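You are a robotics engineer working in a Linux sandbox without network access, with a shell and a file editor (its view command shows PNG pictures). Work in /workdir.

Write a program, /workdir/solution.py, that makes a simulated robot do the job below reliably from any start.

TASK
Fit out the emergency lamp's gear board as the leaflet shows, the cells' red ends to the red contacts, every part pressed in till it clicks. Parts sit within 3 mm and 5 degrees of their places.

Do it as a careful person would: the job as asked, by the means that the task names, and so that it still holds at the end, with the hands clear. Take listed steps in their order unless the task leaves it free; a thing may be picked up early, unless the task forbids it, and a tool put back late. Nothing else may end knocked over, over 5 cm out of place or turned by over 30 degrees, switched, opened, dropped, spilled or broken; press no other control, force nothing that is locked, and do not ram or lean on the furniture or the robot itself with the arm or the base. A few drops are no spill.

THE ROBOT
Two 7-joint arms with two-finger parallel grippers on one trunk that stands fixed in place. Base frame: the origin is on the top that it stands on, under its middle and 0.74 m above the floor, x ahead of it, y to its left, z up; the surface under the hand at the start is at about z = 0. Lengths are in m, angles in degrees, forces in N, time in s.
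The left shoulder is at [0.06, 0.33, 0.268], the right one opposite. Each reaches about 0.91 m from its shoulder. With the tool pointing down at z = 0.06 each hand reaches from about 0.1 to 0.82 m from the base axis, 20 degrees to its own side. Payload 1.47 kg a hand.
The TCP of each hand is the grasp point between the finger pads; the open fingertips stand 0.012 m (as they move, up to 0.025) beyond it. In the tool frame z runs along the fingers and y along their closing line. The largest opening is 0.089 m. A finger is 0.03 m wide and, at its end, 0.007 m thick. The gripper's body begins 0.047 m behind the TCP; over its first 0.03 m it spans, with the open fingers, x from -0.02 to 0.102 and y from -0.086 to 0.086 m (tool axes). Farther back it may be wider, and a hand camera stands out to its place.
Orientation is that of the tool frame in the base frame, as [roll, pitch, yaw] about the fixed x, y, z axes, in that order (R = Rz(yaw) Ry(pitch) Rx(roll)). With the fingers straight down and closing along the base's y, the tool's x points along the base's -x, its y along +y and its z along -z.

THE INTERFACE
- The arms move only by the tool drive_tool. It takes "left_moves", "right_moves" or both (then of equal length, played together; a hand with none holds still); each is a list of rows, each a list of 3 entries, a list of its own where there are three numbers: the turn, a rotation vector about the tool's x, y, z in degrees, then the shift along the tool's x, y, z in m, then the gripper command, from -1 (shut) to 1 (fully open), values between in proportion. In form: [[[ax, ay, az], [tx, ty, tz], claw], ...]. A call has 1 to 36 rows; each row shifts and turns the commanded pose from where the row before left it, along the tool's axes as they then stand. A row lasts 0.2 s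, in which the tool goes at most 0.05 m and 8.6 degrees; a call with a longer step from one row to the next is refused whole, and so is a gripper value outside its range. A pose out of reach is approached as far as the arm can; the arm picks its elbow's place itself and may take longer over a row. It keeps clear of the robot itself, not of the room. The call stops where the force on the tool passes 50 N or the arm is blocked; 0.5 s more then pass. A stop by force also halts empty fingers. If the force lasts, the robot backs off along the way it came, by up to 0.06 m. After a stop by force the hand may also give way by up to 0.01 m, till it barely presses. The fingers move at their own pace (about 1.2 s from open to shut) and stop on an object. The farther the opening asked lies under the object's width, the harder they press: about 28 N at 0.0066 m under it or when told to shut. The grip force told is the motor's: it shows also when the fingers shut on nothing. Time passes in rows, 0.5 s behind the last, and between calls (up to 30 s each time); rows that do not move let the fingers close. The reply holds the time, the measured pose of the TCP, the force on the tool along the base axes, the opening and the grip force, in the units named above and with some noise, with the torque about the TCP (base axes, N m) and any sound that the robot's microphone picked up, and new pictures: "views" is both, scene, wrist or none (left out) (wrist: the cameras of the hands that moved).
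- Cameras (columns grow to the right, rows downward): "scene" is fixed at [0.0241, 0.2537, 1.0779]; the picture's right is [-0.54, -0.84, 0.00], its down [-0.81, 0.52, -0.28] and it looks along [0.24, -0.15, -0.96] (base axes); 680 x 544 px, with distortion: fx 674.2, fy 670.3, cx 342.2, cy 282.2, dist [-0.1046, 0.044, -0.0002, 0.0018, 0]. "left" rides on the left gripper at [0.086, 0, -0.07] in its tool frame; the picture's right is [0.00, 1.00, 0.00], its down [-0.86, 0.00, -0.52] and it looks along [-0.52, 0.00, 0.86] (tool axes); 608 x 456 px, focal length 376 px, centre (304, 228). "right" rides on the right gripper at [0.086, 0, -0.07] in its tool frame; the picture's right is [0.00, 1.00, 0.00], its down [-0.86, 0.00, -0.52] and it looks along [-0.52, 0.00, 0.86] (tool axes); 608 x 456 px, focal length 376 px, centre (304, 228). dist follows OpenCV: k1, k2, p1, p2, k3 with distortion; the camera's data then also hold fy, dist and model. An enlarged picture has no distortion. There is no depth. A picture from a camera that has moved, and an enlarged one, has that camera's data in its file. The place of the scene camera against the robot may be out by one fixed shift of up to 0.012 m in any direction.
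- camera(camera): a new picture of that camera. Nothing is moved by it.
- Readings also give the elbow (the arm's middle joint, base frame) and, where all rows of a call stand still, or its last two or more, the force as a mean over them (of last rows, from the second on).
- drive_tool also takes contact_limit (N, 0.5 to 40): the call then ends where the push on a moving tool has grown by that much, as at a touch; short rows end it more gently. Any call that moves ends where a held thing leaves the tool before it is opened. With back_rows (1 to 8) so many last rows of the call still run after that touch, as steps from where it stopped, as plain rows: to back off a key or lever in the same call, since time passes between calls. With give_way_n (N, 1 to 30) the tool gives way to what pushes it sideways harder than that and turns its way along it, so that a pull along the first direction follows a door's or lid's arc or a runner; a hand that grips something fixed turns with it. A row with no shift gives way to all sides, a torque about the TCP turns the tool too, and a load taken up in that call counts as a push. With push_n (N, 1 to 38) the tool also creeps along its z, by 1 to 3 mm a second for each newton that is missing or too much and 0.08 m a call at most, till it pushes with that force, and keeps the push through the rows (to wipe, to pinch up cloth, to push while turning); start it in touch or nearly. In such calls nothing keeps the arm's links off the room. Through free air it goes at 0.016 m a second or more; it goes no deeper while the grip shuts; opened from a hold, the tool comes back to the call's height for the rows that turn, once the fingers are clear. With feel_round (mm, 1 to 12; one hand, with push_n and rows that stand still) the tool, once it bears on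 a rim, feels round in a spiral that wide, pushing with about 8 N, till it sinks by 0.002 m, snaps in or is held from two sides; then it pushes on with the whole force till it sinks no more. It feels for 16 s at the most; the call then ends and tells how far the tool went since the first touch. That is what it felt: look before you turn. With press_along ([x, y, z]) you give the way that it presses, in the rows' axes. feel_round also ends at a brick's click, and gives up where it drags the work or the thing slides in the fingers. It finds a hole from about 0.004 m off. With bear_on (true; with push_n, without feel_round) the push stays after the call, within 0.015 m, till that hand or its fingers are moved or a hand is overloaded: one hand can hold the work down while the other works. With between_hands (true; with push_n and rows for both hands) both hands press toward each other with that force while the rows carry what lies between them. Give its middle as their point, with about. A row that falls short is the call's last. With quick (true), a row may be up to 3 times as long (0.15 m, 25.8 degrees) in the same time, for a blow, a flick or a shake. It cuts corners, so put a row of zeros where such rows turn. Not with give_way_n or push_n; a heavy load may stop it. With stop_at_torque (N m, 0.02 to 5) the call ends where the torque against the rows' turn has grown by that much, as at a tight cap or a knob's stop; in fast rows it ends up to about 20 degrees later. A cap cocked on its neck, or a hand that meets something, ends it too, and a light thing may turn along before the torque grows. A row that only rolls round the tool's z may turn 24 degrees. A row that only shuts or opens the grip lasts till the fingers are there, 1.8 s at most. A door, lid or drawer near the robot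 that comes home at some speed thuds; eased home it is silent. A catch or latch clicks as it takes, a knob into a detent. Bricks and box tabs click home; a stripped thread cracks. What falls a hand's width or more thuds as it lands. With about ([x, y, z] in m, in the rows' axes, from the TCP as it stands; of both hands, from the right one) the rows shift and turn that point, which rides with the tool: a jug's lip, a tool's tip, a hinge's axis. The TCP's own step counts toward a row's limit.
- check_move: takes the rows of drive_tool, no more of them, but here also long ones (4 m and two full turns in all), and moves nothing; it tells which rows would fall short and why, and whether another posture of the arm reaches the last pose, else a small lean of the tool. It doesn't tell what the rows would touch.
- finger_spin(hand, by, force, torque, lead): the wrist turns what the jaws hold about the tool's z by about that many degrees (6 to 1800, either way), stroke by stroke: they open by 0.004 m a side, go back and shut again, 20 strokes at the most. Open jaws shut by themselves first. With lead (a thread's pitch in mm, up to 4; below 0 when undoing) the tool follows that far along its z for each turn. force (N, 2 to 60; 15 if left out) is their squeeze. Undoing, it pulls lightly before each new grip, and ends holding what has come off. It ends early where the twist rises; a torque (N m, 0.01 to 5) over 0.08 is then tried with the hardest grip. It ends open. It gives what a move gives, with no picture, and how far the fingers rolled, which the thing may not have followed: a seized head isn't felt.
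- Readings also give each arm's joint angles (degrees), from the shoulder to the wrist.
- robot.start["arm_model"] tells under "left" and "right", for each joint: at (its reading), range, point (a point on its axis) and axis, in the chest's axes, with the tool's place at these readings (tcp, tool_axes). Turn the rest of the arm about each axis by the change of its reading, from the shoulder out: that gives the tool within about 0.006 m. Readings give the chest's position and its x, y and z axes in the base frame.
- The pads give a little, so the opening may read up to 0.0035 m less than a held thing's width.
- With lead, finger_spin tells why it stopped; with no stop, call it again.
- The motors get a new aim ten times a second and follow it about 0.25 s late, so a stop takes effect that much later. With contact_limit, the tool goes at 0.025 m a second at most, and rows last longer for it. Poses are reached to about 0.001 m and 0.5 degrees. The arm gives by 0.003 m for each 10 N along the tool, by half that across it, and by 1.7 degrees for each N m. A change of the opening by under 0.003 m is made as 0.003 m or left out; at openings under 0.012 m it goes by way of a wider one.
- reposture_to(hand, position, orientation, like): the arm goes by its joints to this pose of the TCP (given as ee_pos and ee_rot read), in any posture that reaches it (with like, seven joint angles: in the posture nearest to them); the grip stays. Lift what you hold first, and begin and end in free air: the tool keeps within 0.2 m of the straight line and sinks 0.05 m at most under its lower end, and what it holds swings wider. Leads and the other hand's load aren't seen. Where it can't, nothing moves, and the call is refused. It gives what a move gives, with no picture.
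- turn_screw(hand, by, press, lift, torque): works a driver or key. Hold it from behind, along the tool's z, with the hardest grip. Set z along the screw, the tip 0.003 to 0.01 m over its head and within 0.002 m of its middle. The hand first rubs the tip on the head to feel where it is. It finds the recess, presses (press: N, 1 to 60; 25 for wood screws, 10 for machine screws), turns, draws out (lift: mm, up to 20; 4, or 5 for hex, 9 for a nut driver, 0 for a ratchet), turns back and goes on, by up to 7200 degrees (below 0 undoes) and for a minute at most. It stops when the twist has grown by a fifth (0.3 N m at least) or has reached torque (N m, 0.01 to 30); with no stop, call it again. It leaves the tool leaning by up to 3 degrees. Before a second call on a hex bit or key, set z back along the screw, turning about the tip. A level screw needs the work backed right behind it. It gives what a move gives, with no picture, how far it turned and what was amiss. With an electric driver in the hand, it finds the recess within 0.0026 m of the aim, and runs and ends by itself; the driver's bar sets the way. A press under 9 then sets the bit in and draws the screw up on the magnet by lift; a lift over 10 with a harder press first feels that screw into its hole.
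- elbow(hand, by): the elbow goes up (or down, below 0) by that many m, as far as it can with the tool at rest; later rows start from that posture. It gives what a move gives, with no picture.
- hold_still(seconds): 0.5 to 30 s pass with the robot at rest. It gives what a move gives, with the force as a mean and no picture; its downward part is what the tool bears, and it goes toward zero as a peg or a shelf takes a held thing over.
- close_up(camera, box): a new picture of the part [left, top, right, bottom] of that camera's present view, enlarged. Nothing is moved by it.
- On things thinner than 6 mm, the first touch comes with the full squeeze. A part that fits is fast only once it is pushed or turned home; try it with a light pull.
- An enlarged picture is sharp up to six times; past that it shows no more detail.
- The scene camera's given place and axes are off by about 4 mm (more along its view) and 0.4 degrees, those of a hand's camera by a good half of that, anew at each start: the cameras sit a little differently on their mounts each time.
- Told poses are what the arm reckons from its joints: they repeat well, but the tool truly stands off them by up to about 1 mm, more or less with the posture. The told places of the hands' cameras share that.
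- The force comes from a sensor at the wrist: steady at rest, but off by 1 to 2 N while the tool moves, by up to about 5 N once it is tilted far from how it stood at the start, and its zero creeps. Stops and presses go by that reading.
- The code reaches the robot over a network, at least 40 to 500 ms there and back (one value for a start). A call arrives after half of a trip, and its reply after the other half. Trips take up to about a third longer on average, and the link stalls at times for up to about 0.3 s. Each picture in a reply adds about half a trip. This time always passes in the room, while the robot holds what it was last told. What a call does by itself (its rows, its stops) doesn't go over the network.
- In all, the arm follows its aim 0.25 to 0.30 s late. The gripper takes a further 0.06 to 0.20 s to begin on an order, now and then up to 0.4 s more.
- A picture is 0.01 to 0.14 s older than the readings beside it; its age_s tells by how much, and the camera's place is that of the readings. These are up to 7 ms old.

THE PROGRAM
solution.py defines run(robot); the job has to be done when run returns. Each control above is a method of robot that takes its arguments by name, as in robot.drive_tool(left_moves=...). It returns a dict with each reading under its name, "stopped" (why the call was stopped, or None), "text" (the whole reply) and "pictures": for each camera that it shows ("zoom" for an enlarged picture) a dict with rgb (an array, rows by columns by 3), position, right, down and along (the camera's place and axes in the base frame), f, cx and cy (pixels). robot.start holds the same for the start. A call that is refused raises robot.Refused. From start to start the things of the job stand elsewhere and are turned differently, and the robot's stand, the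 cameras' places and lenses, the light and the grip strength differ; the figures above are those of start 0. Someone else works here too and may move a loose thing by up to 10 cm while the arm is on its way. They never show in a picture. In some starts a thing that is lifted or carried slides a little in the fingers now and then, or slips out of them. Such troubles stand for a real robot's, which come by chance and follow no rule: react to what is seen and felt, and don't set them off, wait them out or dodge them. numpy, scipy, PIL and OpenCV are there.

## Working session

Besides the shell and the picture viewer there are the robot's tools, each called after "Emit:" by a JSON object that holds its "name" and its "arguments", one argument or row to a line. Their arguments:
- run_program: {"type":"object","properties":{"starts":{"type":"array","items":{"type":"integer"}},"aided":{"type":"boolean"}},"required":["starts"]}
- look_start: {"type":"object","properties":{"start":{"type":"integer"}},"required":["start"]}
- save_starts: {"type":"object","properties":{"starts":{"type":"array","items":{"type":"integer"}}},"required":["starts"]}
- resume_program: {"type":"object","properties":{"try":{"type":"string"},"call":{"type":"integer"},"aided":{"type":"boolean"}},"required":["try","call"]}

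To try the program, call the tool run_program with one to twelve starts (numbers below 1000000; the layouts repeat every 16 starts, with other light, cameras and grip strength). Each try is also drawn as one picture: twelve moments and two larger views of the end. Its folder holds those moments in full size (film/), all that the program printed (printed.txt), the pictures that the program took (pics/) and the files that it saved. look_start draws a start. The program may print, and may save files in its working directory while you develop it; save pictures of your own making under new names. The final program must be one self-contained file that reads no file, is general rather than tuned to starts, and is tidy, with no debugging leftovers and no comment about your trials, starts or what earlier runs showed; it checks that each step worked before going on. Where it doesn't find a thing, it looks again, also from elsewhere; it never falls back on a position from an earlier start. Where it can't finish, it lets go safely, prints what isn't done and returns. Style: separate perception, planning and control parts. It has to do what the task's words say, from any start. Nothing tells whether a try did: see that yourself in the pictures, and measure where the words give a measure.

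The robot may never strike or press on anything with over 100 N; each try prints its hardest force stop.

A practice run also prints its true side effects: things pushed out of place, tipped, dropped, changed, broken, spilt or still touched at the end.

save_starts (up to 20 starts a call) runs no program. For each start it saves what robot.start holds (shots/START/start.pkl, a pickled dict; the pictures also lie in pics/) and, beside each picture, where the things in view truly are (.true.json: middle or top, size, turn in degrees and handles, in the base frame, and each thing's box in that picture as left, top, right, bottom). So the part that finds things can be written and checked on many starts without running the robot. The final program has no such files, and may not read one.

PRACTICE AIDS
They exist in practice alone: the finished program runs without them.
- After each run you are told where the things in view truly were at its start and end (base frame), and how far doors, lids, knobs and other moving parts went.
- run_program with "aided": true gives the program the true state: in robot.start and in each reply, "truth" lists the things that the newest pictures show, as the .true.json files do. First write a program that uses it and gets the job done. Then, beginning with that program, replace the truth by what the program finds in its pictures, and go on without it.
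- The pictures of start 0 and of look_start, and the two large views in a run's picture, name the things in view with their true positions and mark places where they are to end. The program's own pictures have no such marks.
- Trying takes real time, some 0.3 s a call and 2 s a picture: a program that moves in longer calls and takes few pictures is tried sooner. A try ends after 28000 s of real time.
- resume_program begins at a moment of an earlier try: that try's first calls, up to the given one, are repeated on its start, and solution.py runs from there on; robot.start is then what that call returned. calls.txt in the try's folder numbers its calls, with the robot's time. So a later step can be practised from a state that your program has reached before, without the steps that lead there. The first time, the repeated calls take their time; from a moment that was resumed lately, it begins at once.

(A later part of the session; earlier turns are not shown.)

```bash
cd /workdir && cat src/50_control.py src/60_job.py
```

```text
# =============================================================================
# Control: moving an arm, feeling, and taking pictures
# =============================================================================

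MOST_ROWS = 32


class Dropped(Setback):
    """A part has left the fingers."""

    def __init__(self, thing):
        super().__init__("it slipped out of the fingers")
        self.thing = thing


class Arm:
    """One arm with its gripper and camera. Its aim is the commanded pose, its pose the measured one."""

    def __init__(self, robot, side):
        self.robot, self.side, self.chain = robot, side, Chain(side, robot.start)
        self.mount, self.calibrated = CAMERA_MOUNT, False
        self.opening = FULL_OPENING
        self.load = None      # the part that it holds, in the tool frame
        self.at_work = True   # away from its parking place
        self.refused = []     # postures that it would not go to
        self.clicks = 0
        self._read(robot.start)
        self.aim = self.pose

    @property
    def held(self):
        return replace(self.load, pose=self.pose @ self.load.pose)

    def is_near(self, tool):
        """Whether the hand is so nearly over or under this pose that it can go straight there."""
        return norm((place_of(tool) - place_of(self.pose))[:2]) < 30 * MM and gap_between(tool, self.pose)[1] < 20 * DEG

    def height_over(self, tool):
        return self.pose[2, 3] - tool[2, 3]

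    def is_in(self, joints):
        return np.abs(joints - self.joints).max() < 25 * DEG

    def _read(self, reply):
        def reading(name):
            return np.array(reply[f"{self.side}_{name}"])

        self.pose = make_pose(Rotation.from_euler("xyz", reading("ee_rot"), degrees=True), reading("ee_pos"))
        self.joints, self.force = reading("joint angles") * DEG, reading("contact_force")
        self.width = float(reading("gripper_width"))
        self.clicks += "snap" in str(reply.get("heard"))

    def _command(self, control, **arguments):
        try:
            reply = control(**arguments)
        except self.robot.Refused as refusal:
            self.refused.append(np.radians(arguments.get("like", np.degrees(self.joints))))
            raise Setback(f"the {self.side} arm refused a move") from refusal
        self._read(reply)
        note("stopped", reply["stopped"][:150], self.width) if reply["stopped"] and "row's line" not in reply["stopped"] else None
        note("heard", reply["heard"]) if reply.get("heard") and reply["heard"] != "snap" else None
        fell_short = "out of reach" in reply["text"]
        if reply["stopped"] or fell_short:
            self.aim = self.pose
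        if self.load and self.width < 4 * MM:
            lost, self.load = self.held, None
            raise Dropped(lost)
        if fell_short:
            self.refused.append(self.joints)
            raise Setback(f"the {self.side} arm fell short")
        return reply

    def _drive(self, poses, **options):
        claw = float(np.clip(2 * self.opening / FULL_OPENING - 1, -1, 1))
        steps = [pose_step(inverse(first) @ second) for first, second in zip([self.aim, *poses], poses)]
        self.aim = poses[-1]
        rows = [[(step[3:] / DEG).tolist(), step[:3].tolist(), claw] for step in steps]
        return self._command(self.robot.drive_tool, **{f"{self.side}_moves": rows}, **options)

    def _halted(self):
        """Raises the setback for a move that ended early; by then the fingers may be shutting on nothing."""
        self._drive([self.aim] * 3)
        raise Setback(f"the {self.side} arm was stopped on its way")

    def travel(self, route):
        """Goes through the postures in hops so short that the arm keeps to the planned way."""
        for start, end in zip([self.joints, *route], route):
            hops = int(np.ceil(max(np.abs((end - start) / DEG / ([45] * 6 + [120])).max(), 1)))
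            for joints in np.linspace(start, end, hops + 1)[1:]:
                target = self.chain.tool(joints)
                angles = Rotation.from_matrix(target[:3, :3]).as_euler("xyz", degrees=True)
                if self._command(self.robot.reposture_to, hand=self.side, position=place_of(target).tolist(),
                                 orientation=angles.tolist(), like=(joints / DEG).tolist())["stopped"]:
                    self._halted()
                self.aim = target

    def move(self, target, stride=20 * MM, contact=None):
        """Goes straight to a pose; tells whether it got there without meeting a push of so many newtons."""
        start = self.aim
        line = pose_step(inverse(start) @ target)
        count = int(np.ceil(max(norm(line[:3]) / stride, norm(line[3:]) / (5 * DEG), 1)))
        poses = [start @ step_pose(line * (k + 1) / count) for k in range(count)]
        for first in range(0, count, MOST_ROWS):
            stopped = self._drive(poses[first:first + MOST_ROWS], **({"contact_limit": contact} if contact else {}))["stopped"]
            if stopped and "row's line" in stopped:
                share = place_of(inverse(start) @ self.pose) @ line[:3] / max(line[:3] @ line[:3], 1e-12)
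                self.aim = start @ step_pose(line * np.clip(share, 0, 1))
                return False
            if stopped:
                self._halted()
        return True

    def rise(self, above=0.0):
        """Goes straight up to carry height, or so much above it."""
        target = raised(at_carry_height(self.aim, self.width, self.load), above)
        if target[2, 3] > self.aim[2, 3] + 1 * MM:
            self.move(target)

    def set_opening(self, opening):
        if opening != self.opening:
            self.opening = opening
            self._drive([self.aim])

    def let_go(self):
        thing, self.load = self.held, None
        self.set_opening(self.width + RELEASE_GAP)
        return thing

    def press(self, most_force, most_travel):
        """From a touch, pushes down step by step till a click, the force or the travel ends it.

        The arm yields toward its shoulder as it pushes, so the aim leans that way to keep the push straight.
        """
        self._drive([self.aim] * 2)
        clicks, top, rest_force = self.clicks, self.pose[2, 3], self.force
        inward = unit((self.chain.shoulder - place_of(self.aim)) * [1, 1, 0])
        push = np.zeros(3)
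        while self.clicks == clicks and push[2] < most_force and top - self.pose[2, 3] < most_travel:
            step = 1.2 * MM * inward * (push[2] > 2) + push * [1, 1, 0] / 5000 - [0, 0, 3 * MM]
            if self._drive([shift(*step) @ self.aim] * 3)["stopped"] or self.pose[2, 3] - self.aim[2, 3] > 35 * MM:
                break
            push = self.force - rest_force
        note("press", round(1000 * (top - self.pose[2, 3]), 1), push.round(1), self.clicks - clicks)
        self.relax()

    def wiggle(self):
        """From a touch, circles a little under a light push, so that the held part slips off an edge."""
        shares = np.arange(1, 21) / 20
        angles, radii = 5 * np.pi * shares, (0.5 + 1.1 * shares) * MM
        self._drive(list(shift(radii * np.cos(angles), radii * np.sin(angles), -(1.5 + 2.5 * shares) * MM) @ self.aim))
        self.relax()

    def relax(self):
        """Takes the push off by aiming where the tool is."""
        self.move(shift(*(place_of(self.pose) - place_of(self.aim))) @ self.aim)

    def feel_in(self):
        """Feels round with the held part till it sinks into its seat."""
        self._drive([self.aim] * 3, push_n=12, feel_round=3)
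        self.aim = self.pose

    def _view(self, picture):
        view = View(picture, place_of(self.pose), self.mount)
        margin = int((1 if self.calibrated else 3) * MM * view.focal / 0.11)
        view.free &= ~view.outline(finger_solids(self.width), view.tool, margin)
        return view

    def first_view(self):
        return self._view(self.robot.start["pictures"][self.side])

    def look(self):
        picture = self._drive([self.aim], views="wrist")["pictures"][self.side]
        return self._view(picture)

    def look_closely(self, points):
        """An enlarged view of the part of the picture that has these points in it."""
        whole = self.robot.start["pictures"][self.side]
        size = np.array(whole["rgb"].shape[1::-1])
        local = apply(inverse(self.pose @ self.mount), points)
        pixels = [whole["cx"], whole["cy"]] + whole["f"] * local[:, :2] / np.maximum(local[:, 2:], 0.02)
        half = size / 2 * np.clip(((np.ptp(pixels, axis=0) + 50) / size).max(), 0.25, 1)
        middle = np.clip((pixels.min(0) + pixels.max(0)) / 2, half, size - half)
        box = np.r_[middle - half, middle + half].astype(int).tolist()
        return self._view(self.robot.close_up(camera=self.side, box=box)["pictures"]["zoom"])


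# =============================================================================
# The job
# =============================================================================

TRIES_PER_STEP = 12
VIEWS_PER_SEARCH = 24
HOVER = 6 * MM  # over the height at which a part may first meet the board
FIRM_PUSH, GENTLE_PUSH = 40, 12  # newtons


class Job:
    """Works through the leaflet's steps, trying a step afresh whenever something goes wrong in it."""

    def __init__(self, robot):
        self.arms = [Arm(robot, side) for side in SIDES]
        self.bench = Bench([np.zeros(3)] + [arm.chain.shoulder for arm in self.arms])
        self.planner = Planner(self.bench, self.arms, robot.start["pictures"]["scene"]["position"])
        self.active = self.arms[0]  # the arm that moved last
        self.in_seat = False        # the present step's part lies in its seat
        self.may_detour = True      # it has not been set down for a better grasp yet
        self.clicks_before = 0
        self.silent_presses = 0

    @property
    def clicked(self):
        return sum(arm.clicks for arm in self.arms) > self.clicks_before

    def run(self):
        for arm in self.arms:
            self.bench.take_in(arm.first_view(), self.planner.robot_balls(arm))
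        for number, seat in enumerate(SEATS, 1):
            if not self.do_step(seat):
                print("Not done:", ", ".join(left.kind.name for left in SEATS[number - 1:]))
                break
            print(f"{number}. The {seat.kind.name} is home.")
        self.withdraw()

    def withdraw(self):
        """Sets down what is still held and takes the hands away."""
        for _ in range(3):
            try:
                self.free_hands()
                self.park(self.active)
                return
            except Setback as setback:
                print(f"Setback in withdrawing: {setback}.")

    def do_step(self, seat):
        self.in_seat, self.may_detour, self.silent_presses = False, True, 0
        self.clicks_before = sum(arm.clicks for arm in self.arms)
        for _ in range(TRIES_PER_STEP):
            try:
                self.free_hands()
                self.find_board()
                if not self.in_seat:
                    self.bring(seat)
                if self.in_seat:
                    self.press_home(seat)
                    self.bench.note_step_done()
                    return True
            except Setback as setback:
                print(f"Setback with the {seat.kind.name}: {setback}.")
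                note("at")
                if isinstance(setback, Dropped):
                    self.bench.give_up(setback.thing)
        return False

    # ----- getting about and looking -----

    def park(self, arm):
        if arm.at_work:
            arm.rise()
            arm.travel(self.planner.route(arm, self.planner.parked[arm]))
            arm.at_work = False

    def go(self, arm, joints):
        self.park(self.planner.other(arm))
        self.active, arm.at_work = arm, True
        arm.rise()
        if joint_travel(arm.joints, joints) > 0.5 * DEG:
            arm.travel(self.planner.route(arm, joints))

    def look(self, arm, busy_with=()):
        view = arm.look()
        self.bench.take_in(view, self.planner.robot_balls(arm), busy_with)
        return view

    def search(self, found, interest=1.0):
        """Looks where the bench has been seen least, till something is found. Tells whether it was."""
        for _ in range(VIEWS_PER_SEARCH):
            choice = not found() and self.planner.search_view(self.bench.worth_searching() * interest)
            if not choice:
                break
            arm, joints = choice
            self.go(arm, joints)
            arm.set_opening(FULL_OPENING)
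            self.look(arm)
            note("search", arm.side, [(t.kind.name[:4], round(float(t.trust), 1)) for t in self.bench.loose if t.kind is SEATS[self.bench.steps_done].kind])
        return bool(found())

    def find_board(self):
        if not self.bench.leaflet_seen and self.bench.steps_done == 0:
            self.search(lambda: self.bench.leaflet_seen, nearness([0.45, 0, 0], [0.1, 0.35, 1]))
        if not self.search(lambda: self.bench.board, nearness([0.28, 0, 0], 0.25)):
            raise Setback("the board is nowhere to be seen")

    def calibrate(self, arm):
        """Finds how the arm's camera truly sits, by looking at the board from three sides."""
        views = []
        for joints in self.planner.views_round(arm, self.bench.board.place, 0.26):
            self.go(arm, joints)
            arm.set_opening(FULL_OPENING)
            before = self.bench.board
            views.append(self.look(arm))
            if not self.bench.board or norm(self.bench.board.place - before.place) > 12 * MM:
                raise Setback("the board has moved")
        if len(views) == 3:
            arm.mount = calibrated_mount(views, self.bench.board)
            note("mount", diff(CAMERA_MOUNT, arm.mount))
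        arm.calibrated = True

    # ----- fetching a part -----

    def bring(self, seat):
        """Takes a part to its seat, or to where it can be grasped better."""
        transfer = self.line_up(seat)
        if self.bench.lies_in(seat, transfer.grasp.thing):
            self.bench.loose.remove(transfer.grasp.thing)
            self.in_seat = True
            return
        self.pick_up(transfer)
        self.go(transfer.arm, transfer.over_goal)
        if transfer.to_seat:
            self.put_in(transfer.arm, seat)
        else:
            self.set_down(transfer.arm, transfer.goal)
            self.may_detour = False

    def line_up(self, seat):
        """Goes over a part and plans anew by what shows there, till a hand is over its grasp."""
        earlier = list(self.bench.loose)
        for _ in range(6):
            if not self.search(lambda: self.bench.parts(seat.kind) and self.bench.board):
                self.bench.astray.add(seat.kind)
                raise Setback("it is nowhere to be seen")
            transfer = TransferSearch(self.planner, seat).best(self.may_detour)
            if not transfer:
                for thing in self.bench.parts(seat.kind):
                    self.bench.give_up(thing)
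                raise Setback("no grasp reaches it")
            arm, thing = transfer.arm, transfer.grasp.thing
            if thing not in earlier and arm.is_near(transfer.grasp.pose) and arm.is_in(transfer.over_part):
                return transfer
            note("plan", arm.side, (thing.place / MM).round(), (transfer.over_part / DEG).round(), round(transfer.cost, 1))
            if not arm.calibrated:
                self.calibrate(arm)
            self.go(arm, transfer.over_part)
            arm.set_opening(transfer.opening)
            earlier = list(self.bench.loose)
            self.look(arm)
            if thing in self.bench.loose:
                note("not there")
                self.bench.give_up(thing)
        raise Setback("it can't be made out")

    def pick_up(self, transfer):
        arm, grasp, thing = transfer.arm, transfer.grasp, transfer.grasp.thing
        note("pick", arm.side, (thing.place / MM).round(1), round(heading_of(thing.pose) / DEG), round(tilt_of(thing.pose) / DEG), round(thing.trust, 2), "lean", round(grasp.lean / DEG), "cost", round(transfer.cost, 1), transfer.to_seat)
        arm.move(at_carry_height(grasp.pose, transfer.opening))
        arm.set_opening(transfer.opening)
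        self.planner.failed_grasps.append(grasp.pose)
        if not arm.move(grasp.pose, stride=5 * MM, contact=5) and arm.height_over(grasp.pose) > 2.5 * MM:
            raise Setback("the fingers met something on their way down")
        view = arm.look_closely(apply(thing.pose, thing.kind.shape.corners))
        seen = part_in(view, thing, self.bench.things_besides(thing))
        if seen.trust < 0.45 or (np.abs((seen.place - thing.place) @ arm.pose[:3, :3]) > np.array([6, 3, 4]) * MM).any():
            raise Setback("it is not between the fingers")
        arm.set_opening(SHUT)
        if not -4 * MM < arm.width - grasp.width < 1.5 * MM:
            width = arm.width
            arm.set_opening(transfer.opening)
            raise Setback(f"the fingers closed to {width / MM:.1f} mm, not to {grasp.width / MM:.1f} mm")
        self.planner.failed_grasps.pop()
        self.bench.loose.remove(thing)
        arm.load = replace(seen, pose=between_pads(inverse(arm.pose) @ seen.pose, inverse(grasp.hold)))
        arm.rise()

    def set_down(self, arm, goal):
        arm.move(goal @ inverse(arm.load.pose), stride=3 * MM, contact=3)
        self.bench.give_up(arm.let_go())
        arm.set_opening(min(arm.width + 10 * MM, FULL_OPENING))
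        arm.rise()
        self.look(arm)

    def free_hands(self):
        """Sets a part that is still in the fingers down on bare table."""
        arm = self.active
        if arm.load:
            goal, joints = self.planner.resting_place(arm)
            self.go(arm, joints)
            self.set_down(arm, goal)

    # ----- putting it in -----

    def tool_at_seat(self, arm, seat):
        return upright_over(self.bench.board.pose @ seat.pose, arm.held) @ inverse(arm.load.pose)

    def put_in(self, arm, seat):
        """Lowers the held part till its seat guides it, and lets go of it there.

        Where it catches, the seat's lead-in has pushed it the right way, so the next attempt aims that way.
        """
        kind, nudge = seat.kind, np.zeros(3)
        for attempt in range(5):
            self.hold_over(arm, seat)
            target = self.sight_seat(arm, seat)
            aim = shift(*nudge) @ target
            arm.move(raised(aim, kind.lead_in + HOVER / 2), contact=6)
            arm.move(raised(aim, kind.let_go_at), stride=2 * MM, contact=4)
            note("touch", diff(target, arm.pose), arm.force)
            if kind.guided_from < arm.height_over(target) < kind.lead_in + 1.5 * MM:
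                arm.wiggle()
                note("wiggled", diff(target, arm.pose), arm.force)
            if kind.guided_from < arm.height_over(target) and attempt > 2:
                arm.feel_in()
                note("felt", diff(target, arm.pose))
            if arm.height_over(target) <= kind.guided_from or self.clicked:
                arm.let_go()
                self.in_seat = True
                return
            nudge = np.clip(place_of(arm.pose) - place_of(target), -2 * MM, 2 * MM) * [1, 1, 0]
            arm.rise()
        raise Setback("it doesn't go into its seat")

    def hold_over(self, arm, seat):
        """Brings the held part over its seat, by what a view of both shows."""
        for _ in range(3):
            arm.load = load_in(self.look(arm, [arm.held]), arm.load)
            if not self.bench.board:
                raise Setback("the board has moved")
            target = raised(self.tool_at_seat(arm, seat), seat.kind.let_go_at)
            joints = self.planner.posture_over(arm, target)
            if arm.is_near(target) and arm.is_in(joints):
                break
            self.go(arm, joints)
        arm.move(at_carry_height(target, arm.width, arm.load))

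    def sight_seat(self, arm, seat):
        """Takes a close view of the held part from just over its seat. Gives the tool's pose that has it home."""
        corners = seat.kind.shape.corners
        arm.move(raised(self.tool_at_seat(arm, seat), seat.kind.lead_in + HOVER), stride=5 * MM, contact=4)
        surroundings = apply(self.bench.board.pose @ seat.pose, corners + np.sign(corners) * [12 * MM, 12 * MM, 0])
        view = arm.look_closely(np.r_[apply(arm.held.pose, corners), surroundings])
        arm.load = load_in(view, arm.load)
        board = fit([view], self.bench.board, leeway(1, 0.3, 0.15, 0.3), 2 * MM, [arm.held])
        note("board", round(board.trust, 2), diff(self.bench.board.pose, board.pose))
        if board.trust < 0.5:
            self.bench.lose_board()
            raise Setback("the board has moved")
        self.bench.board = board
        return self.tool_at_seat(arm, seat)

    def press_home(self, seat):
        """Presses the part with the shut fingertips till it clicks, and checks where it sits."""
        def seated():
            return Thing(seat.kind, self.bench.board.pose @ seat.pose)

        top = apply(seated().pose, [0, 0, seat.kind.shape.size[2] / 2])
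        arm, tool, joints = self.planner.press_posture(self.active, top)
        self.go(arm, joints)
        arm.set_opening(SHUT)
        before = seated()
        self.look(arm, [before])
        if not self.bench.board or gap_between(seated().pose, before.pose)[0] > 12 * MM:
            raise Setback("the board has moved")
        tool = shift(*(seated().place - before.place)) @ tool
        arm.move(raised(tool, 14 * MM))
        arm.move(raised(tool, -3 * MM), stride=4 * MM, contact=3)
        height = arm.height_over(tool)
        note("top", round(height / MM, 1))
        if -2 * MM < height < seat.kind.guided_from + 2 * MM:
            arm.press(GENTLE_PUSH if self.clicked else FIRM_PUSH, height + 4 * MM)
        arm.rise(10 * MM)
        view = self.look(arm, [seated()])
        if not self.bench.board:
            raise Setback("the board has moved")
        seen = fit([view], seated(), leeway(1, 0.5, 1, 2), 2 * MM, [self.bench.board])
        note("check", round(seen.trust, 2), diff(seated().pose, seen.pose), self.clicked)
        self.silent_presses += not self.clicked
        in_place = seen.trust > 0.5 and norm(seen.place - seated().place) < 2 * MM
        if not self.clicked and not in_place:
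            self.in_seat = False
            self.bench.give_up(seen)
            raise Setback("it is not in its seat")
        if not self.clicked and self.silent_presses < 3:
            raise Setback("it has not clicked")


def run(robot):
    Job(robot).run()
```

```bash
cd /workdir/dev && cat ed.py rec.py rp.py calls.py mont.py t8.py; ls; ls ../runs | tail -30; ls ../shots
```

```text
G,P,V,B,R,L,C,J='10_geometry.py 20_product.py 30_perception.py 35_bench.py 40_robot.py 45_planner.py 50_control.py 60_job.py'.split()
def sub(f,a,b):
    f='/workdir/src/'+f; s=open(f).read(); assert s.count(a)==1,(f,a,s.count(a)); open(f,'w').write(s.replace(a,b))
def cut(f,a,b,new):
    f='/workdir/src/'+f; s=open(f).read(); assert s.count(a)==1,(f,a,s.count(a)); i=s.index(a); j=s.index(b,i) if b else len(s); open(f,'w').write(s[:i]+new+s[j:])
import pickle,copy,time,glob,cv2,numpy as np
def strip(r):
    r=dict(r); r['pictures']={k:{a:b for a,b in p.items() if a!='rgb'} for k,p in (r.get('pictures') or {}).items()}; return r
class Rec:
    def __init__(s,robot): s.r=robot; s.start=robot.start; s.Refused=robot.Refused; s.log=[('start',{},strip(robot.start))]
    def __getattr__(s,name):
        f=getattr(s.r,name)
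        def call(**k):
            t0=time.time()
            try: r=f(**k)
            except s.Refused as e: s.log.append((name,k,str(e))); raise
            s.log.append((name,k,dict(strip(r),wall=time.time()-t0))); return r
        return call
def run(robot,sol):
    R=Rec(robot); sol.NOTE=R; t0=time.time(); c0=time.process_time()
    try: sol.run(R)
    finally:
        pickle.dump(R.log,open('rec.pkl','wb')); print('real',round(time.time()-t0),'cpu',round(time.process_time()-c0))
def folder(n):
    n=str(n).split('.'); return glob.glob(f'/workdir/runs/{int(n[0]):03d}_start'+(n[1] if len(n)>1 else '*'))[0]
def picfile(n,i,log,k):
    if i==0: return f'{folder(n)}/pics/000_{k}.png'
    files=sorted(glob.glob(folder(n)+'/pics/*.png'),key=lambda f:int(f.split('/')[-1].split('_')[0]))[3:]
    return files[sum(len(e[2]['pictures']) for e in log[1:i] if isinstance(e[2],dict))]
def reply(n,i,log):
    r=copy.deepcopy(log[i][2])
    for k,p in r['pictures'].items(): p['rgb']=cv2.imread(picfile(n,i,log,k))[:,:,::-1].copy()
    return r
def getlog(n): return pickle.load(open(glob.glob(folder(n)+'/**/rec.pkl',recursive=True)[0],'rb'))
class End(BaseException): pass
class Replay:
    class Refused(Exception): pass
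    def __init__(s,n,stop=10**9): s.n=n; s.all=getlog(n); s.log=s.all[:1]; s.start=reply(n,0,s.all); s.stop=stop
    def __getattr__(s,name):
        def call(**k):
            i=len(s.log)
            if i>=min(s.stop,len(s.all)) or s.all[i][0]!=name: raise End((i,name))
            s.log.append(s.all[i])
            if isinstance(s.all[i][2],str): raise s.Refused(s.all[i][2])
            return reply(s.n,i,s.all)
        return call
"""replay helpers: rp.views(run, calls) re-runs the recorded version and keeps each fit's (call, view, before, after, others)"""
import sys,io,importlib,rec,pickle,cv2,numpy as np
sys.path.insert(0,'/workdir/dev')
def replay(n,stop=10**9,hook=None,quiet=True,module=None):
    sol=importlib.import_module(module or open(rec.folder(n)+'/printed.txt').readline().split()[1])
    R=rec.Replay(n,stop); sol.NOTE=R; job=sol.Job(R); fits=[]
    old=sol.fit
    def fit(views,thing,lee,reach,others=(),*aa,**k):
        r=old(views,thing,lee,reach,others,*aa,**k); fits.append((len(R.log)-1,views[-1],thing,r,list(others))); del fits[:-400]; return r
    sol.fit=fit
    if hook: hook(sol,job,R)
    if quiet: sys.stdout=io.StringIO()
    try: job.run()
    except rec.End as e: pass
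    sys.stdout=sys.__stdout__; sol.fit=old
    return sol,job,fits
def draw(sol,v,things,sc=1.5,others=()):
    im=v.image[:,:,::-1].clip(0,255).astype(np.uint8).copy(); im[~v.free]=im[~v.free]//2+np.uint8([40,0,40])
    im=cv2.resize(im,None,fx=sc,fy=sc,interpolation=cv2.INTER_CUBIC)
    for t in things:
        idx=sol.visible_edges(v,t.kind.shape,t.pose,[o for o in list(others)+list(things) if o is not t])
        if len(idx):
            m,d,_=sol.edge_misfit(v,t.kind.shape,t.pose,idx,0.001)
            for u,ok in zip((v.project(sol.apply(t.pose,t.kind.shape.edges[idx,0]))+0.5)*sc-0.5,abs(m)<3*d):
                cv2.circle(im,(int(u[0]*16),int(u[1]*16)),20,(0,255,255) if ok else (255,0,255),-1,cv2.LINE_AA,4)
        u=v.project(t.place)*sc
        cv2.putText(im,f'{t.kind.name[:8]} {t.trust:.2f}',(int(u[0])+10,int(u[1])-10),0,0.5,(255,255,255),1)
    return im
def sheet(ims,cols,name='a'):
    ims=list(ims)
    while len(ims)%cols: ims.append(ims[0]*0)
    cv2.imwrite(f'/workdir/pics/{name}.png',np.vstack([np.hstack(ims[i:i+cols]) for i in range(0,len(ims),cols)]))
import rec,sys,numpy as np
np.set_printoptions(suppress=True,linewidth=200)
n=sys.argv[1]; a,b=int(sys.argv[2]),int(sys.argv[3]); name=sys.argv[4] if len(sys.argv)>4 else None
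log=rec.getlog(n)
for i in range(a,min(b+1,len(log))):
    f,k,r=log[i]
    side=k.get('hand') or k.get('camera') or ('left' if 'left_moves' in k else 'right')
    rows=k.get(side+'_moves'); d=f"{len(rows)} rows {(np.sum([x[1] for x in rows],0)*1000).round(1)} claw {rows[0][2]:.2f} {({a:b for a,b in k.items() if 'moves' not in a}) or ''}" if rows else str(np.round(k.get('like',[]),0))
    if not isinstance(r,dict): print(i,f,side,d,np.round(k.get('position',0),3),'REFUSED',r); continue
    if side+'_ee_pos' not in r: print(i,f,k); continue
    extra=r['text'].split('time_s')[0].strip().replace('\n',' | ')
    T=[(t['centre'],t['yaw'],t['tilt']) for t in r.get('truth') or [] if name and name in t['name']]
    print(i,f[:5],side[0],d,'t',r['time_s'],(np.array(r[side+'_ee_pos'])*1000).round(1),'w',r[side+'_gripper_width'],'gf',r[side+'_gripper_force'],'F',r[side+'_contact_force'],r.get('heard') or '',extra[:170],T or '')
import sys,cv2,numpy as np,rec
n=sys.argv[1]; log=rec.getlog(n); ims=[]
for i in map(int,sys.argv[2:]):
    while not (isinstance(log[i][2],dict) and log[i][2]['pictures']): i-=1
    im=cv2.resize(cv2.imread(rec.picfile(n,i,log,list(log[i][2]['pictures'])[0])),(608,456),interpolation=cv2.INTER_AREA); cv2.putText(im,str(i),(5,20),0,0.7,(255,255,255),2); ims.append(im)
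c=3 if len(ims)>4 else 2 if len(ims)>1 else 1
while len(ims)%c: ims.append(ims[0]*0)
cv2.imwrite('/workdir/pics/a.png',np.vstack([np.hstack(ims[i:i+c]) for i in range(0,len(ims),c)]))
from plib import *
from truths import truth
class R:
    def __init__(s,n): s.start=pickle.load(open(f'/workdir/shots/{n}/start.pkl','rb'))
for n in map(int,sys.argv[1:]):
    t0=time.time(); job=Job(R(n)); P=job.planner; b=job.bench
    for arm in job.arms: b.take_in(arm.first_view(),P.robot_balls(arm))
    print('start',n,round(time.time()-t0,1),b.walls,b.leaflet_seen,b.board and desc(b.board),[(t.kind.name[:6],round(t.trust,2)) for t in b.loose])
    if n==0: print({a.side:(P.parked[a]/DEG).round() for a in job.arms},[P.room(a,P.parked[a][None],finger_balls(0.088)) for a in job.arms])
    T=true_things(truth(n)); b.board=[t for t in T if t.kind.is_board][0]; b.loose=[t for t in T if not t.kind.is_board]
    L=[t for t in truth(n) if t['name']=='leaflet'][0]; b.leaflet=LEAFLET.moved(shift(*L['centre'][:2])@turn('z',0.)@shift(-0.0965)); b.walls[1]=max(0.52,max(t.place[1] for t in T)+0.1)
    for a in job.arms:
        t0=time.time(); r=P.route(a,P.parked[a]); a.joints=r[-1]; a.at_work=False; print('  park',a.side,len(r),round(time.time()-t0,2))
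    b.bare[:]=(MAP[...,0]>0.08)&(MAP[...,0]<0.44); again=False
    while b.steps_done<13:
        seat=SEATS[b.steps_done]
        t0=time.time()
        if not b.parts(seat.kind): b.note_step_done(); continue
        tr=TransferSearch(P,seat).best(b.parts(seat.kind),not again)
        if not tr: print('   NONE',seat.kind.name,[t.place for t in b.parts(seat.kind)],round(time.time()-t0,1)); b.loose.remove(b.parts(seat.kind)[0]); b.note_step_done(); continue
        t1=time.time(); a=tr.arm; P.other(a).joints=P.parked[P.other(a)]; P.other(a).pose=P.other(a).chain.tool(P.other(a).joints)
        DBG=(a,tr)
        a.width=tr.opening; r1=P.route(a,tr.over_part); a.joints=tr.over_part; a.pose=a.chain.tool(a.joints); a.load=Thing(seat.kind,inverse(tr.grasp.hold)); a.width=tr.grasp.width
        r2=P.route(a,tr.over_goal); a.joints=tr.over_goal; a.pose=a.chain.tool(a.joints); a.load=None
        print(f"   {seat.kind.name[:10]:10s} {a.side:5s} seat {tr.to_seat} lean {tr.grasp.lean/DEG:4.0f} gcost {tr.grasp.cost:.1f} cost {tr.cost:.1f} op {(tr.opening-tr.grasp.width)/MM:.0f} t {t1-t0:.1f} {time.time()-t1:.1f} routes {len(r1)} {len(r2)}",(tr.over_part/DEG).round().astype(int),(tr.over_goal/DEG).round().astype(int),'SIDLE %s %s'%((place_of(tr.grasp.pose)*1000).round(),norm(place_of(tr.grasp.pose)[:2]-[.06,.33]).round(3)) if norm(place_of(tr.entry)-place_of(tr.grasp.pose))>0.01 else '')
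        b.loose.remove(tr.grasp.thing); again=not tr.to_seat
        if again: b.loose.append(Thing(seat.kind,tr.goal,1)); print('      staged',tr.goal[:3,3]); continue
        a.aim=tr.goal@tr.grasp.hold; pa,tool,_=P.press_posture(a,apply(b.board.pose@seat.pose,[0,0,seat.kind.shape.size[2]/2]))
        if pa is not a or tilt_of(tool)<179*DEG or abs(wrap(heading_of(tool)-heading_of(a.aim)))>0.1: print('      press',pa.side,180-tilt_of(tool)/DEG,wrap(heading_of(tool)-heading_of(a.aim))/DEG)
        b.note_step_done()
__pycache__
a.py
arm_ov.py
boardfit.py
cal_board.py
cal_parts.py
cal_parts2.py
calib.py
calls.py
cols.py
ed.py
fit0.py
g2.py
g3.py
g4.py
g5.py
g6.py
g7.py
grab.py
guard.py
he.py
mont.py
ortho.py
plib.py
rec.py
rect.py
rp.py
show.py
sol.py
t1.py
t10.py
t11.py
t12.py
t13.py
t14.py
t15.py
t16.py
t17.py
t18.py
t19.py
t2.py
t3.py
t4.py
t5.py
t6.py
t7.py
t8.py
t9.py
truths.py
v010907.py
v013144.py
v021343.py
vlib.py
vprobe.py
xlib.py
002_start4
003_start4
004_start4
005_start4
006_start4
007_start4
009_start14
010_start14
011_start14
012_start14
013_start14
014_start14
015_start14
016_start6
017_start9
018_start14
019_start14
020_start14
021_start14
022_start1
022_start6
023_start0
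023_start2
023_start3
023_start4
023_start5
023_start7
024_start12
025_start12
0
1
10
11
12
13
14
15
16
17
18
19
2
20
21
22
23
24
25
26
27
28
29
3
30
31
32
33
34
35
4
5
6
7
8
9
```

View /workdir/start0/pics/000_scene.png

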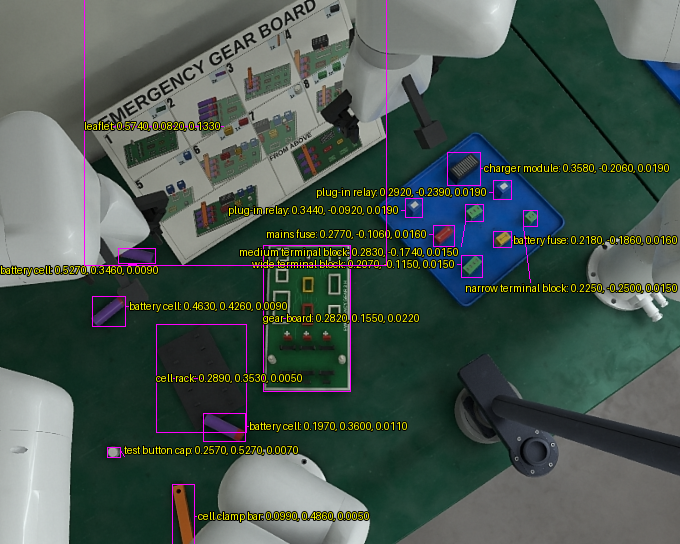

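```bash
cd /workdir/runs && for s in 5 7; do echo == $s; grep -v -E "refit|rival|search|board |plan " 023_start$s/printed.txt | cut -c1-220; done; ls 023_start7 023_start7/film
```

```text
== 5
version v021343
   15 mount [-1.5  1.7  1.   0.1 -0.1  0. ]
   20 pick right [209.8 137.1  10.2] -4 4 0.94 lean 0 cost 0.9 True
   25 stopped stopped in row 4 (right hand): the held thing left the tool; the commanded pose is now the measured one 0.0
Setback with the cell: it slipped out of the fingers.
   25 at
   36 mount [ 1.4 -0.2 -0.3 -0.1  0.1  0. ]
   41 pick left [476.8 305.9   9. ] 162 1 0.87 lean 0 cost 1.2 True
   55 touch [-0.4  0.3 -6.4  0.1  0.1 -0.1] [0.2 0.4 1.8]
   62 top 6.1
   67 press 6.3 [-0.5 -2.3  7.7] 1
   70 check 0.99 [-0.   0.1  0.  -0.  -0.  -0.1] True
1. The cell is home.
   73 pick left [420.   23.2   9.5] 80 2 0.9 lean 0 cost 0.6 True
   85 touch [-0.   0.3 -6.8  0.   0.2  0.1] [-0.3  0.   1.8]
   92 top 5.8
   97 press 6.5 [ 0.2 -1.   7.7] 1
   100 check 1.0 [ 0.  -0.1  0.1 -0.  -0.1 -0.3] True
2. The cell is home.
   106 pick right [168.2 147.6   8.7] -16 1 0.94 lean 0 cost -0.4 True
   119 touch [-0.3 -0.3 -6.4 -0.   0.2 -0.2] [ 0.2 -0.4 -0.2]
   126 top 5.9
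   131 press 6.5 [0.9 1.  9.5] 1
   134 check 0.99 [-0.1  0.1 -0.  -0.  -0.1  0. ] True
3. The cell is home.
   138 pick right [219.3 281.5   5.4] -149 0 0.68 lean 0 cost 0.3 True
   151 touch [  0.3  -0.2 -10.5  -0.1   0.   -0.1] [-0.4 -0.3  0.9]
   153 wiggled [-1.1 -0.9 -8.4 -0.2 -0.2 -0.1] [-0.9 -0.2  2. ]
   160 touch [ -0.8  -1.2 -10.8  -0.1   0.1  -0.1] [-0.2  0.2  0.7]
   162 wiggled [-1.7 -0.2 -8.2 -0.1  0.  -0.1] [ 1.  -0.2 -0.4]
   169 touch [-0.8 -0.4 -8.4  0.1  0.1 -0.1] [0.  0.  0.4]
   171 wiggled [-0.6 -0.1 -7.   0.1  0.1 -0.1] [-0.2  0.   0.3]
   178 touch [ 0.2 -0.2 -1.4  0.1  0.1  0.1] [-0.1 -0.1  1.1]
   185 top 1.1
   189 press 1.2 [-3.2 -1.9 18.5] 1
   192 check 0.98 [-0.2 -0.   0.1  0.   0.2  0.1] True
4. The clamp bar is home.
   200 pick right [ 332.5 -382.7   19.3] 102 0 0.73 lean 0 cost 0.0 True
   213 touch [ 0.4 -0.4 -5.1 -0.2  0.2 -0.1] [-0.4 -0.4  0.5]
   215 wiggled [ 0.3 -0.2 -3.1  0.   0.1 -0. ] [ 0.4 -0.8 -0.3]
   222 touch [ 0.6 -0.3 -4.7 -0.1  0.  -0. ] [-0.3 -0.1  0.2]
   224 wiggled [ 0.8 -0.4 -2.8 -0.1 -0.2 -0. ] [ 0.5 -2.4  0.3]
   231 top 1.1
   235 press 1.2 [-0.2 -1.3 16.6] 1
   238 check 0.98 [-0.5 -0.1  0.  -0.1  0.5  0.2] True
5. The charger module is home.
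   241 pick right [ 310.  -274.1   18.5] 103 1 0.93 lean 0 cost -0.4 True
   247 stopped stopped (right hand): the held thing left the tool; the commanded pose is now the measured one 0.0
Setback with the relay: it slipped out of the fingers.
   247 at
   251 pick right [ 270.2 -425.6   19. ] -80 0 0.89 lean 0 cost -0.2 True
   261 stopped stopped in row 5 (right hand): the held thing left the tool; the commanded pose is now the measured one 0.0
Setback with the relay: it slipped out of the fingers.
   261 at
   288 pick left [177.6  26.1  10. ] 16 90 1.0 lean 45 cost 13.4 False
Setback with the relay: the fingers met something on their way down.
   290 at
   315 pick left [177.9  25.8   8.7] 16 90 0.97 lean 0 cost 16.4 False
   330 pick left [400.4  -0.8   9.2] 59 89 0.89 lean -15 cost 6.9 False
   348 pick right [ 398.9 -102.4   15.1] 150 1 0.87 lean 0 cost -0.4 True
   360 touch [  0.1   0.1 -31.5  -0.1   0.5  -0. ] [-0.2 -0.2  1.1]
   367 touch [  0.6   0.  -31.6  -0.2  -0.6  -0.1] [-0.3 -0.1  1.5]
   374 touch [  0.4  -0.3 -31.7  -0.2  -0.1  -0.1] [-0.1 -0.3  1. ]
   381 touch [  0.5   0.  -31.4  -0.2  -0.1  -0.1] [-0.6 -0.2  1.3]
   382 felt [  3.2  -1.4 -31.2  -0.2  -0.3   0.9]
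   389 touch [ -0.5  -0.1 -31.5  -0.1   0.1  -0.9] [-0.3 -0.2  1.2]
   390 felt [ -1.4  -3.  -31.4  -0.4   0.5   0. ]
Setback with the relay: it doesn't go into its seat.
   391 at
   400 pick right [399.2 -24.8  14.3] 82 1 0.94 lean 0 cost -0.7 True
   412 touch [  0.9  -0.  -30.7  -0.2   0.1  -0.1] [-0.2 -0.1  1.1]
   419 touch [  0.8   0.  -31.1  -0.4  -1.1  -0.1] [-0.5 -0.1  1.5]
   426 touch [  0.7   0.3 -31.3  -0.2  -0.6  -0.2] [-0.5  0.1  1.2]
   433 touch [  1.2  -0.4 -31.3  -0.3  -0.8  -0.2] [-0.3 -0.4  0.8]
   434 felt [  0.4  -2.5 -31.2  -0.7  -0.7   1.2]
   441 touch [ -1.4  -2.6 -31.6   0.1  -0.5  -1.3] [-0.1 -0.4  1. ]
   442 felt [ -0.9  -5.2 -31.6   0.1  -0.3  -0.4]
Setback with the relay: it doesn't go into its seat.
   443 at
   452 pick right [ 400.3 -150.3   15. ] 82 1 0.89 lean 0 cost -0.5 True
   465 touch [  0.6   0.1 -31.3  -0.2   0.   -0.1] [ 0.  -0.2  0.9]
   472 touch [  0.2  -0.  -31.1  -0.1  -0.3  -0.2] [-0.2 -0.3  1.4]
   479 touch [  0.2   0.1 -31.5  -0.2  -0.8  -0.2] [ 0.1 -0.3  1.2]
   486 touch [  0.3  -0.3 -31.2  -0.1  -0.6  -0.2] [-0.2 -0.2  1.3]
   487 felt [ -0.4  -2.7 -30.8  -0.3  -0.2   1.4]
   494 touch [ -1.8  -2.2 -31.4  -0.   -0.1  -1.2] [ 0.3 -0.3  0.8]
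   495 felt [ -2.7  -0.1 -31.3   0.    0.1  -1.9]
Setback with the relay: it doesn't go into its seat.
   496 at
   505 pick right [375.7 -99.8  15.2] 82 1 0.9 lean 0 cost -0.5 True
   517 touch [  0.2   1.1 -31.1   0.1   0.   -0.1] [ 0.2 -0.5  1.5]
   524 touch [  0.5  -0.3 -31.4  -0.3  -0.5  -0.1] [ 0.2 -0.4  1.3]
   531 touch [ -0.3   0.  -31.5  -0.3  -0.4  -0.1] [-0.1 -0.6  1.5]
   538 touch [  1.   -0.  -31.6  -0.2  -0.6  -0.1] [ 0.2 -0.7  1.2]
   539 felt [ -0.1  -2.5 -31.4  -0.4  -0.5   0.7]
   546 touch [ -0.9  -1.9 -31.3  -0.   -0.3  -0.7] [ 0.1 -0.5  1.6]
   547 felt [  1.8  -3.2 -30.8  -0.   -0.5   0.2]
Setback with the relay: it doesn't go into its seat.
   548 at
   556 pick right [398.  -74.6  13.9] 37 1 0.92 lean 0 cost -0.6 True
   568 touch [ -0.5  -0.3 -30.6  -0.1   0.3  -0. ] [ 0.3 -0.2  1.6]
   575 touch [  0.7  -0.  -31.   -0.3  -0.8  -0. ] [ 0.2 -0.1  1.4]
   582 touch [  0.4  -0.5 -31.6  -0.3  -0.5  -0. ] [ 0.3 -0.2  1.6]
   589 touch [  0.5  -0.7 -31.4  -0.2  -0.5  -0.1] [ 0.2 -0.5  1.8]
   590 felt [ -0.5  -3.6 -31.4  -0.4  -0.2   1.2]
   597 touch [ -0.1  -2.9 -31.4   0.1  -0.1  -1. ] [ 0.3 -0.4  1.6]
   598 felt [ -1.4  -4.5 -31.2  -0.2   0.2  -1.9]
Setback with the relay: it doesn't go into its seat.
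   599 at
   608 pick right [398.8   1.2  15.8] 82 0 0.92 lean 0 cost -0.6 True
   620 touch [  0.6   0.8 -31.6  -0.   -0.1  -0.1] [ 0.4 -0.1  1.3]
   627 touch [ -0.3   0.1 -31.3  -0.1  -0.3  -0.1] [ 0.3 -0.2  1.5]
   634 touch [ -0.4  -0.2 -31.4  -0.1  -0.4  -0.2] [ 0.4 -0.3  1.4]
   641 touch [ -0.5   0.  -31.4  -0.1  -0.4  -0.1] [ 0.6 -0.3  1.4]
   642 felt [ -0.7  -2.7 -31.2  -0.4  -0.3   1.5]
   649 touch [ -1.5  -2.4 -31.5  -0.   -0.6  -1.6] [ 0.3 -0.4  1.4]
   650 felt [ -2.2   0.1 -31.2  -0.1  -0.2  -2.3]
Setback with the relay: it doesn't go into its seat.
   651 at
   660 pick right [ 399.3 -101.2   13.7] 83 1 0.89 lean 0 cost -0.5 True
   672 touch [  0.4  -0.1 -30.6  -0.1   0.4  -0.1] [ 0.5 -0.2  1.5]
   679 touch [  0.9  -0.3 -30.8  -0.    0.4  -0.2] [ 0.3 -0.3  1.6]
   686 touch [  1.1   0.4 -30.9   0.   -0.2  -0.2] [ 0.4 -0.2  1.3]
   693 touch [  0.2   0.2 -31.   -0.   -0.   -0.1] [ 0.5 -0.3  1.2]
   694 felt [ -0.2  -2.4 -30.9  -0.6   0.2   1.2]
   701 touch [ -1.3  -2.  -31.2   0.2   0.2  -1.1] [ 0.1 -0.1  1.2]
   702 felt [ -3.6  -2.9 -31.3   0.1   0.5  -0.7]
Setback with the relay: it doesn't go into its seat.
   703 at
Not done: relay, relay, mains fuse, battery fuse, button cap, medium terminal block, wide terminal block, narrow terminal block
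real 1780 cpu 88
== 7
version v021343
   19 mount [-3.2 -0.1  0.3 -0.  -0.1 -0. ]
   24 pick right [ 97.1 130.6   9.8] -141 1 0.88 lean 0 cost 2.1 True
   30 stopped stopped (right hand): the held thing left the tool; the commanded pose is now the measured one 0.0
Setback with the cell: it slipped out of the fingers.
   30 at
   38 pick right [151.9  97.3   9.3] -113 1 0.86 lean 0 cost 0.8 True
   44 stopped stopped (right hand): the held thing left the tool; the commanded pose is now the measured one 0.0
Setback with the cell: it slipped out of the fingers.
   44 at
   51 pick right [182.1 105.6   9.5] -98 0 0.86 lean 0 cost 0.8 True
   57 stopped stopped (right hand): the held thing left the tool; the commanded pose is now the measured one 0.0
Setback with the cell: it slipped out of the fingers.
   57 at
   61 pick right [159.3 223.5   8.5] 45 1 0.91 lean -30 cost 4.7 True
Setback with the cell: the fingers closed to 0.0 mm, not to 18.3 mm.
   66 at
   69 pick right [159.4 223.3   8.4] 45 1 0.92 lean -15 cost 4.1 False
Setback with the cell: the fingers closed to 0.0 mm, not to 18.3 mm.
   74 at
   77 pick right [155.6 227.5   8.8] 45 1 0.91 lean -15 cost 4.2 False
Setback with the cell: the fingers closed to 0.0 mm, not to 18.3 mm.
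   82 at
   85 pick right [155.3 227.3   8.6] 45 1 0.89 lean -30 cost 5.1 True
Setback with the cell: the fingers closed to 0.0 mm, not to 18.3 mm.
   90 at
   93 pick right [155.1 227.4   8.5] 45 1 0.93 lean -15 cost 4.5 False
Setback with the cell: the fingers closed to 0.0 mm, not to 18.3 mm.
   98 at
   102 pick right [155.6 227.9   9.9] 45 1 0.91 lean 15 cost 4.7 False
Setback with the cell: the fingers closed to 0.0 mm, not to 18.3 mm.
   107 at
   110 pick right [155.7 228.3   9. ] 44 1 0.9 lean 15 cost 4.9 False
Setback with the cell: the fingers closed to 0.0 mm, not to 18.3 mm.
   115 at
   118 pick right [155.6 228.2   9.3] 45 1 0.96 lean 15 cost 5.1 False
Setback with the cell: the fingers closed to 0.0 mm, not to 18.3 mm.
   123 at
   127 pick right [155.4 227.3   8.6] 45 1 0.9 lean -15 cost 4.9 False
Setback with the cell: the fingers closed to 0.0 mm, not to 18.3 mm.
   132 at
Not done: cell, cell, cell, clamp bar, charger module, relay, relay, mains fuse, battery fuse, button cap, medium terminal block, wide terminal block, narrow terminal block
real 322 cpu 76
023_start7:
calls.txt
film
film.png
pics
printed.txt
rec.pkl
solution.py

023_start7/film:
00_0s.png
01_17s.png
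02_40s.png
03_57s.png
04_77s.png
05_94s.png
06_122s.png
07_147s.png
08_176s.png
09_209s.png
10_265s.png
11_307s.png
```

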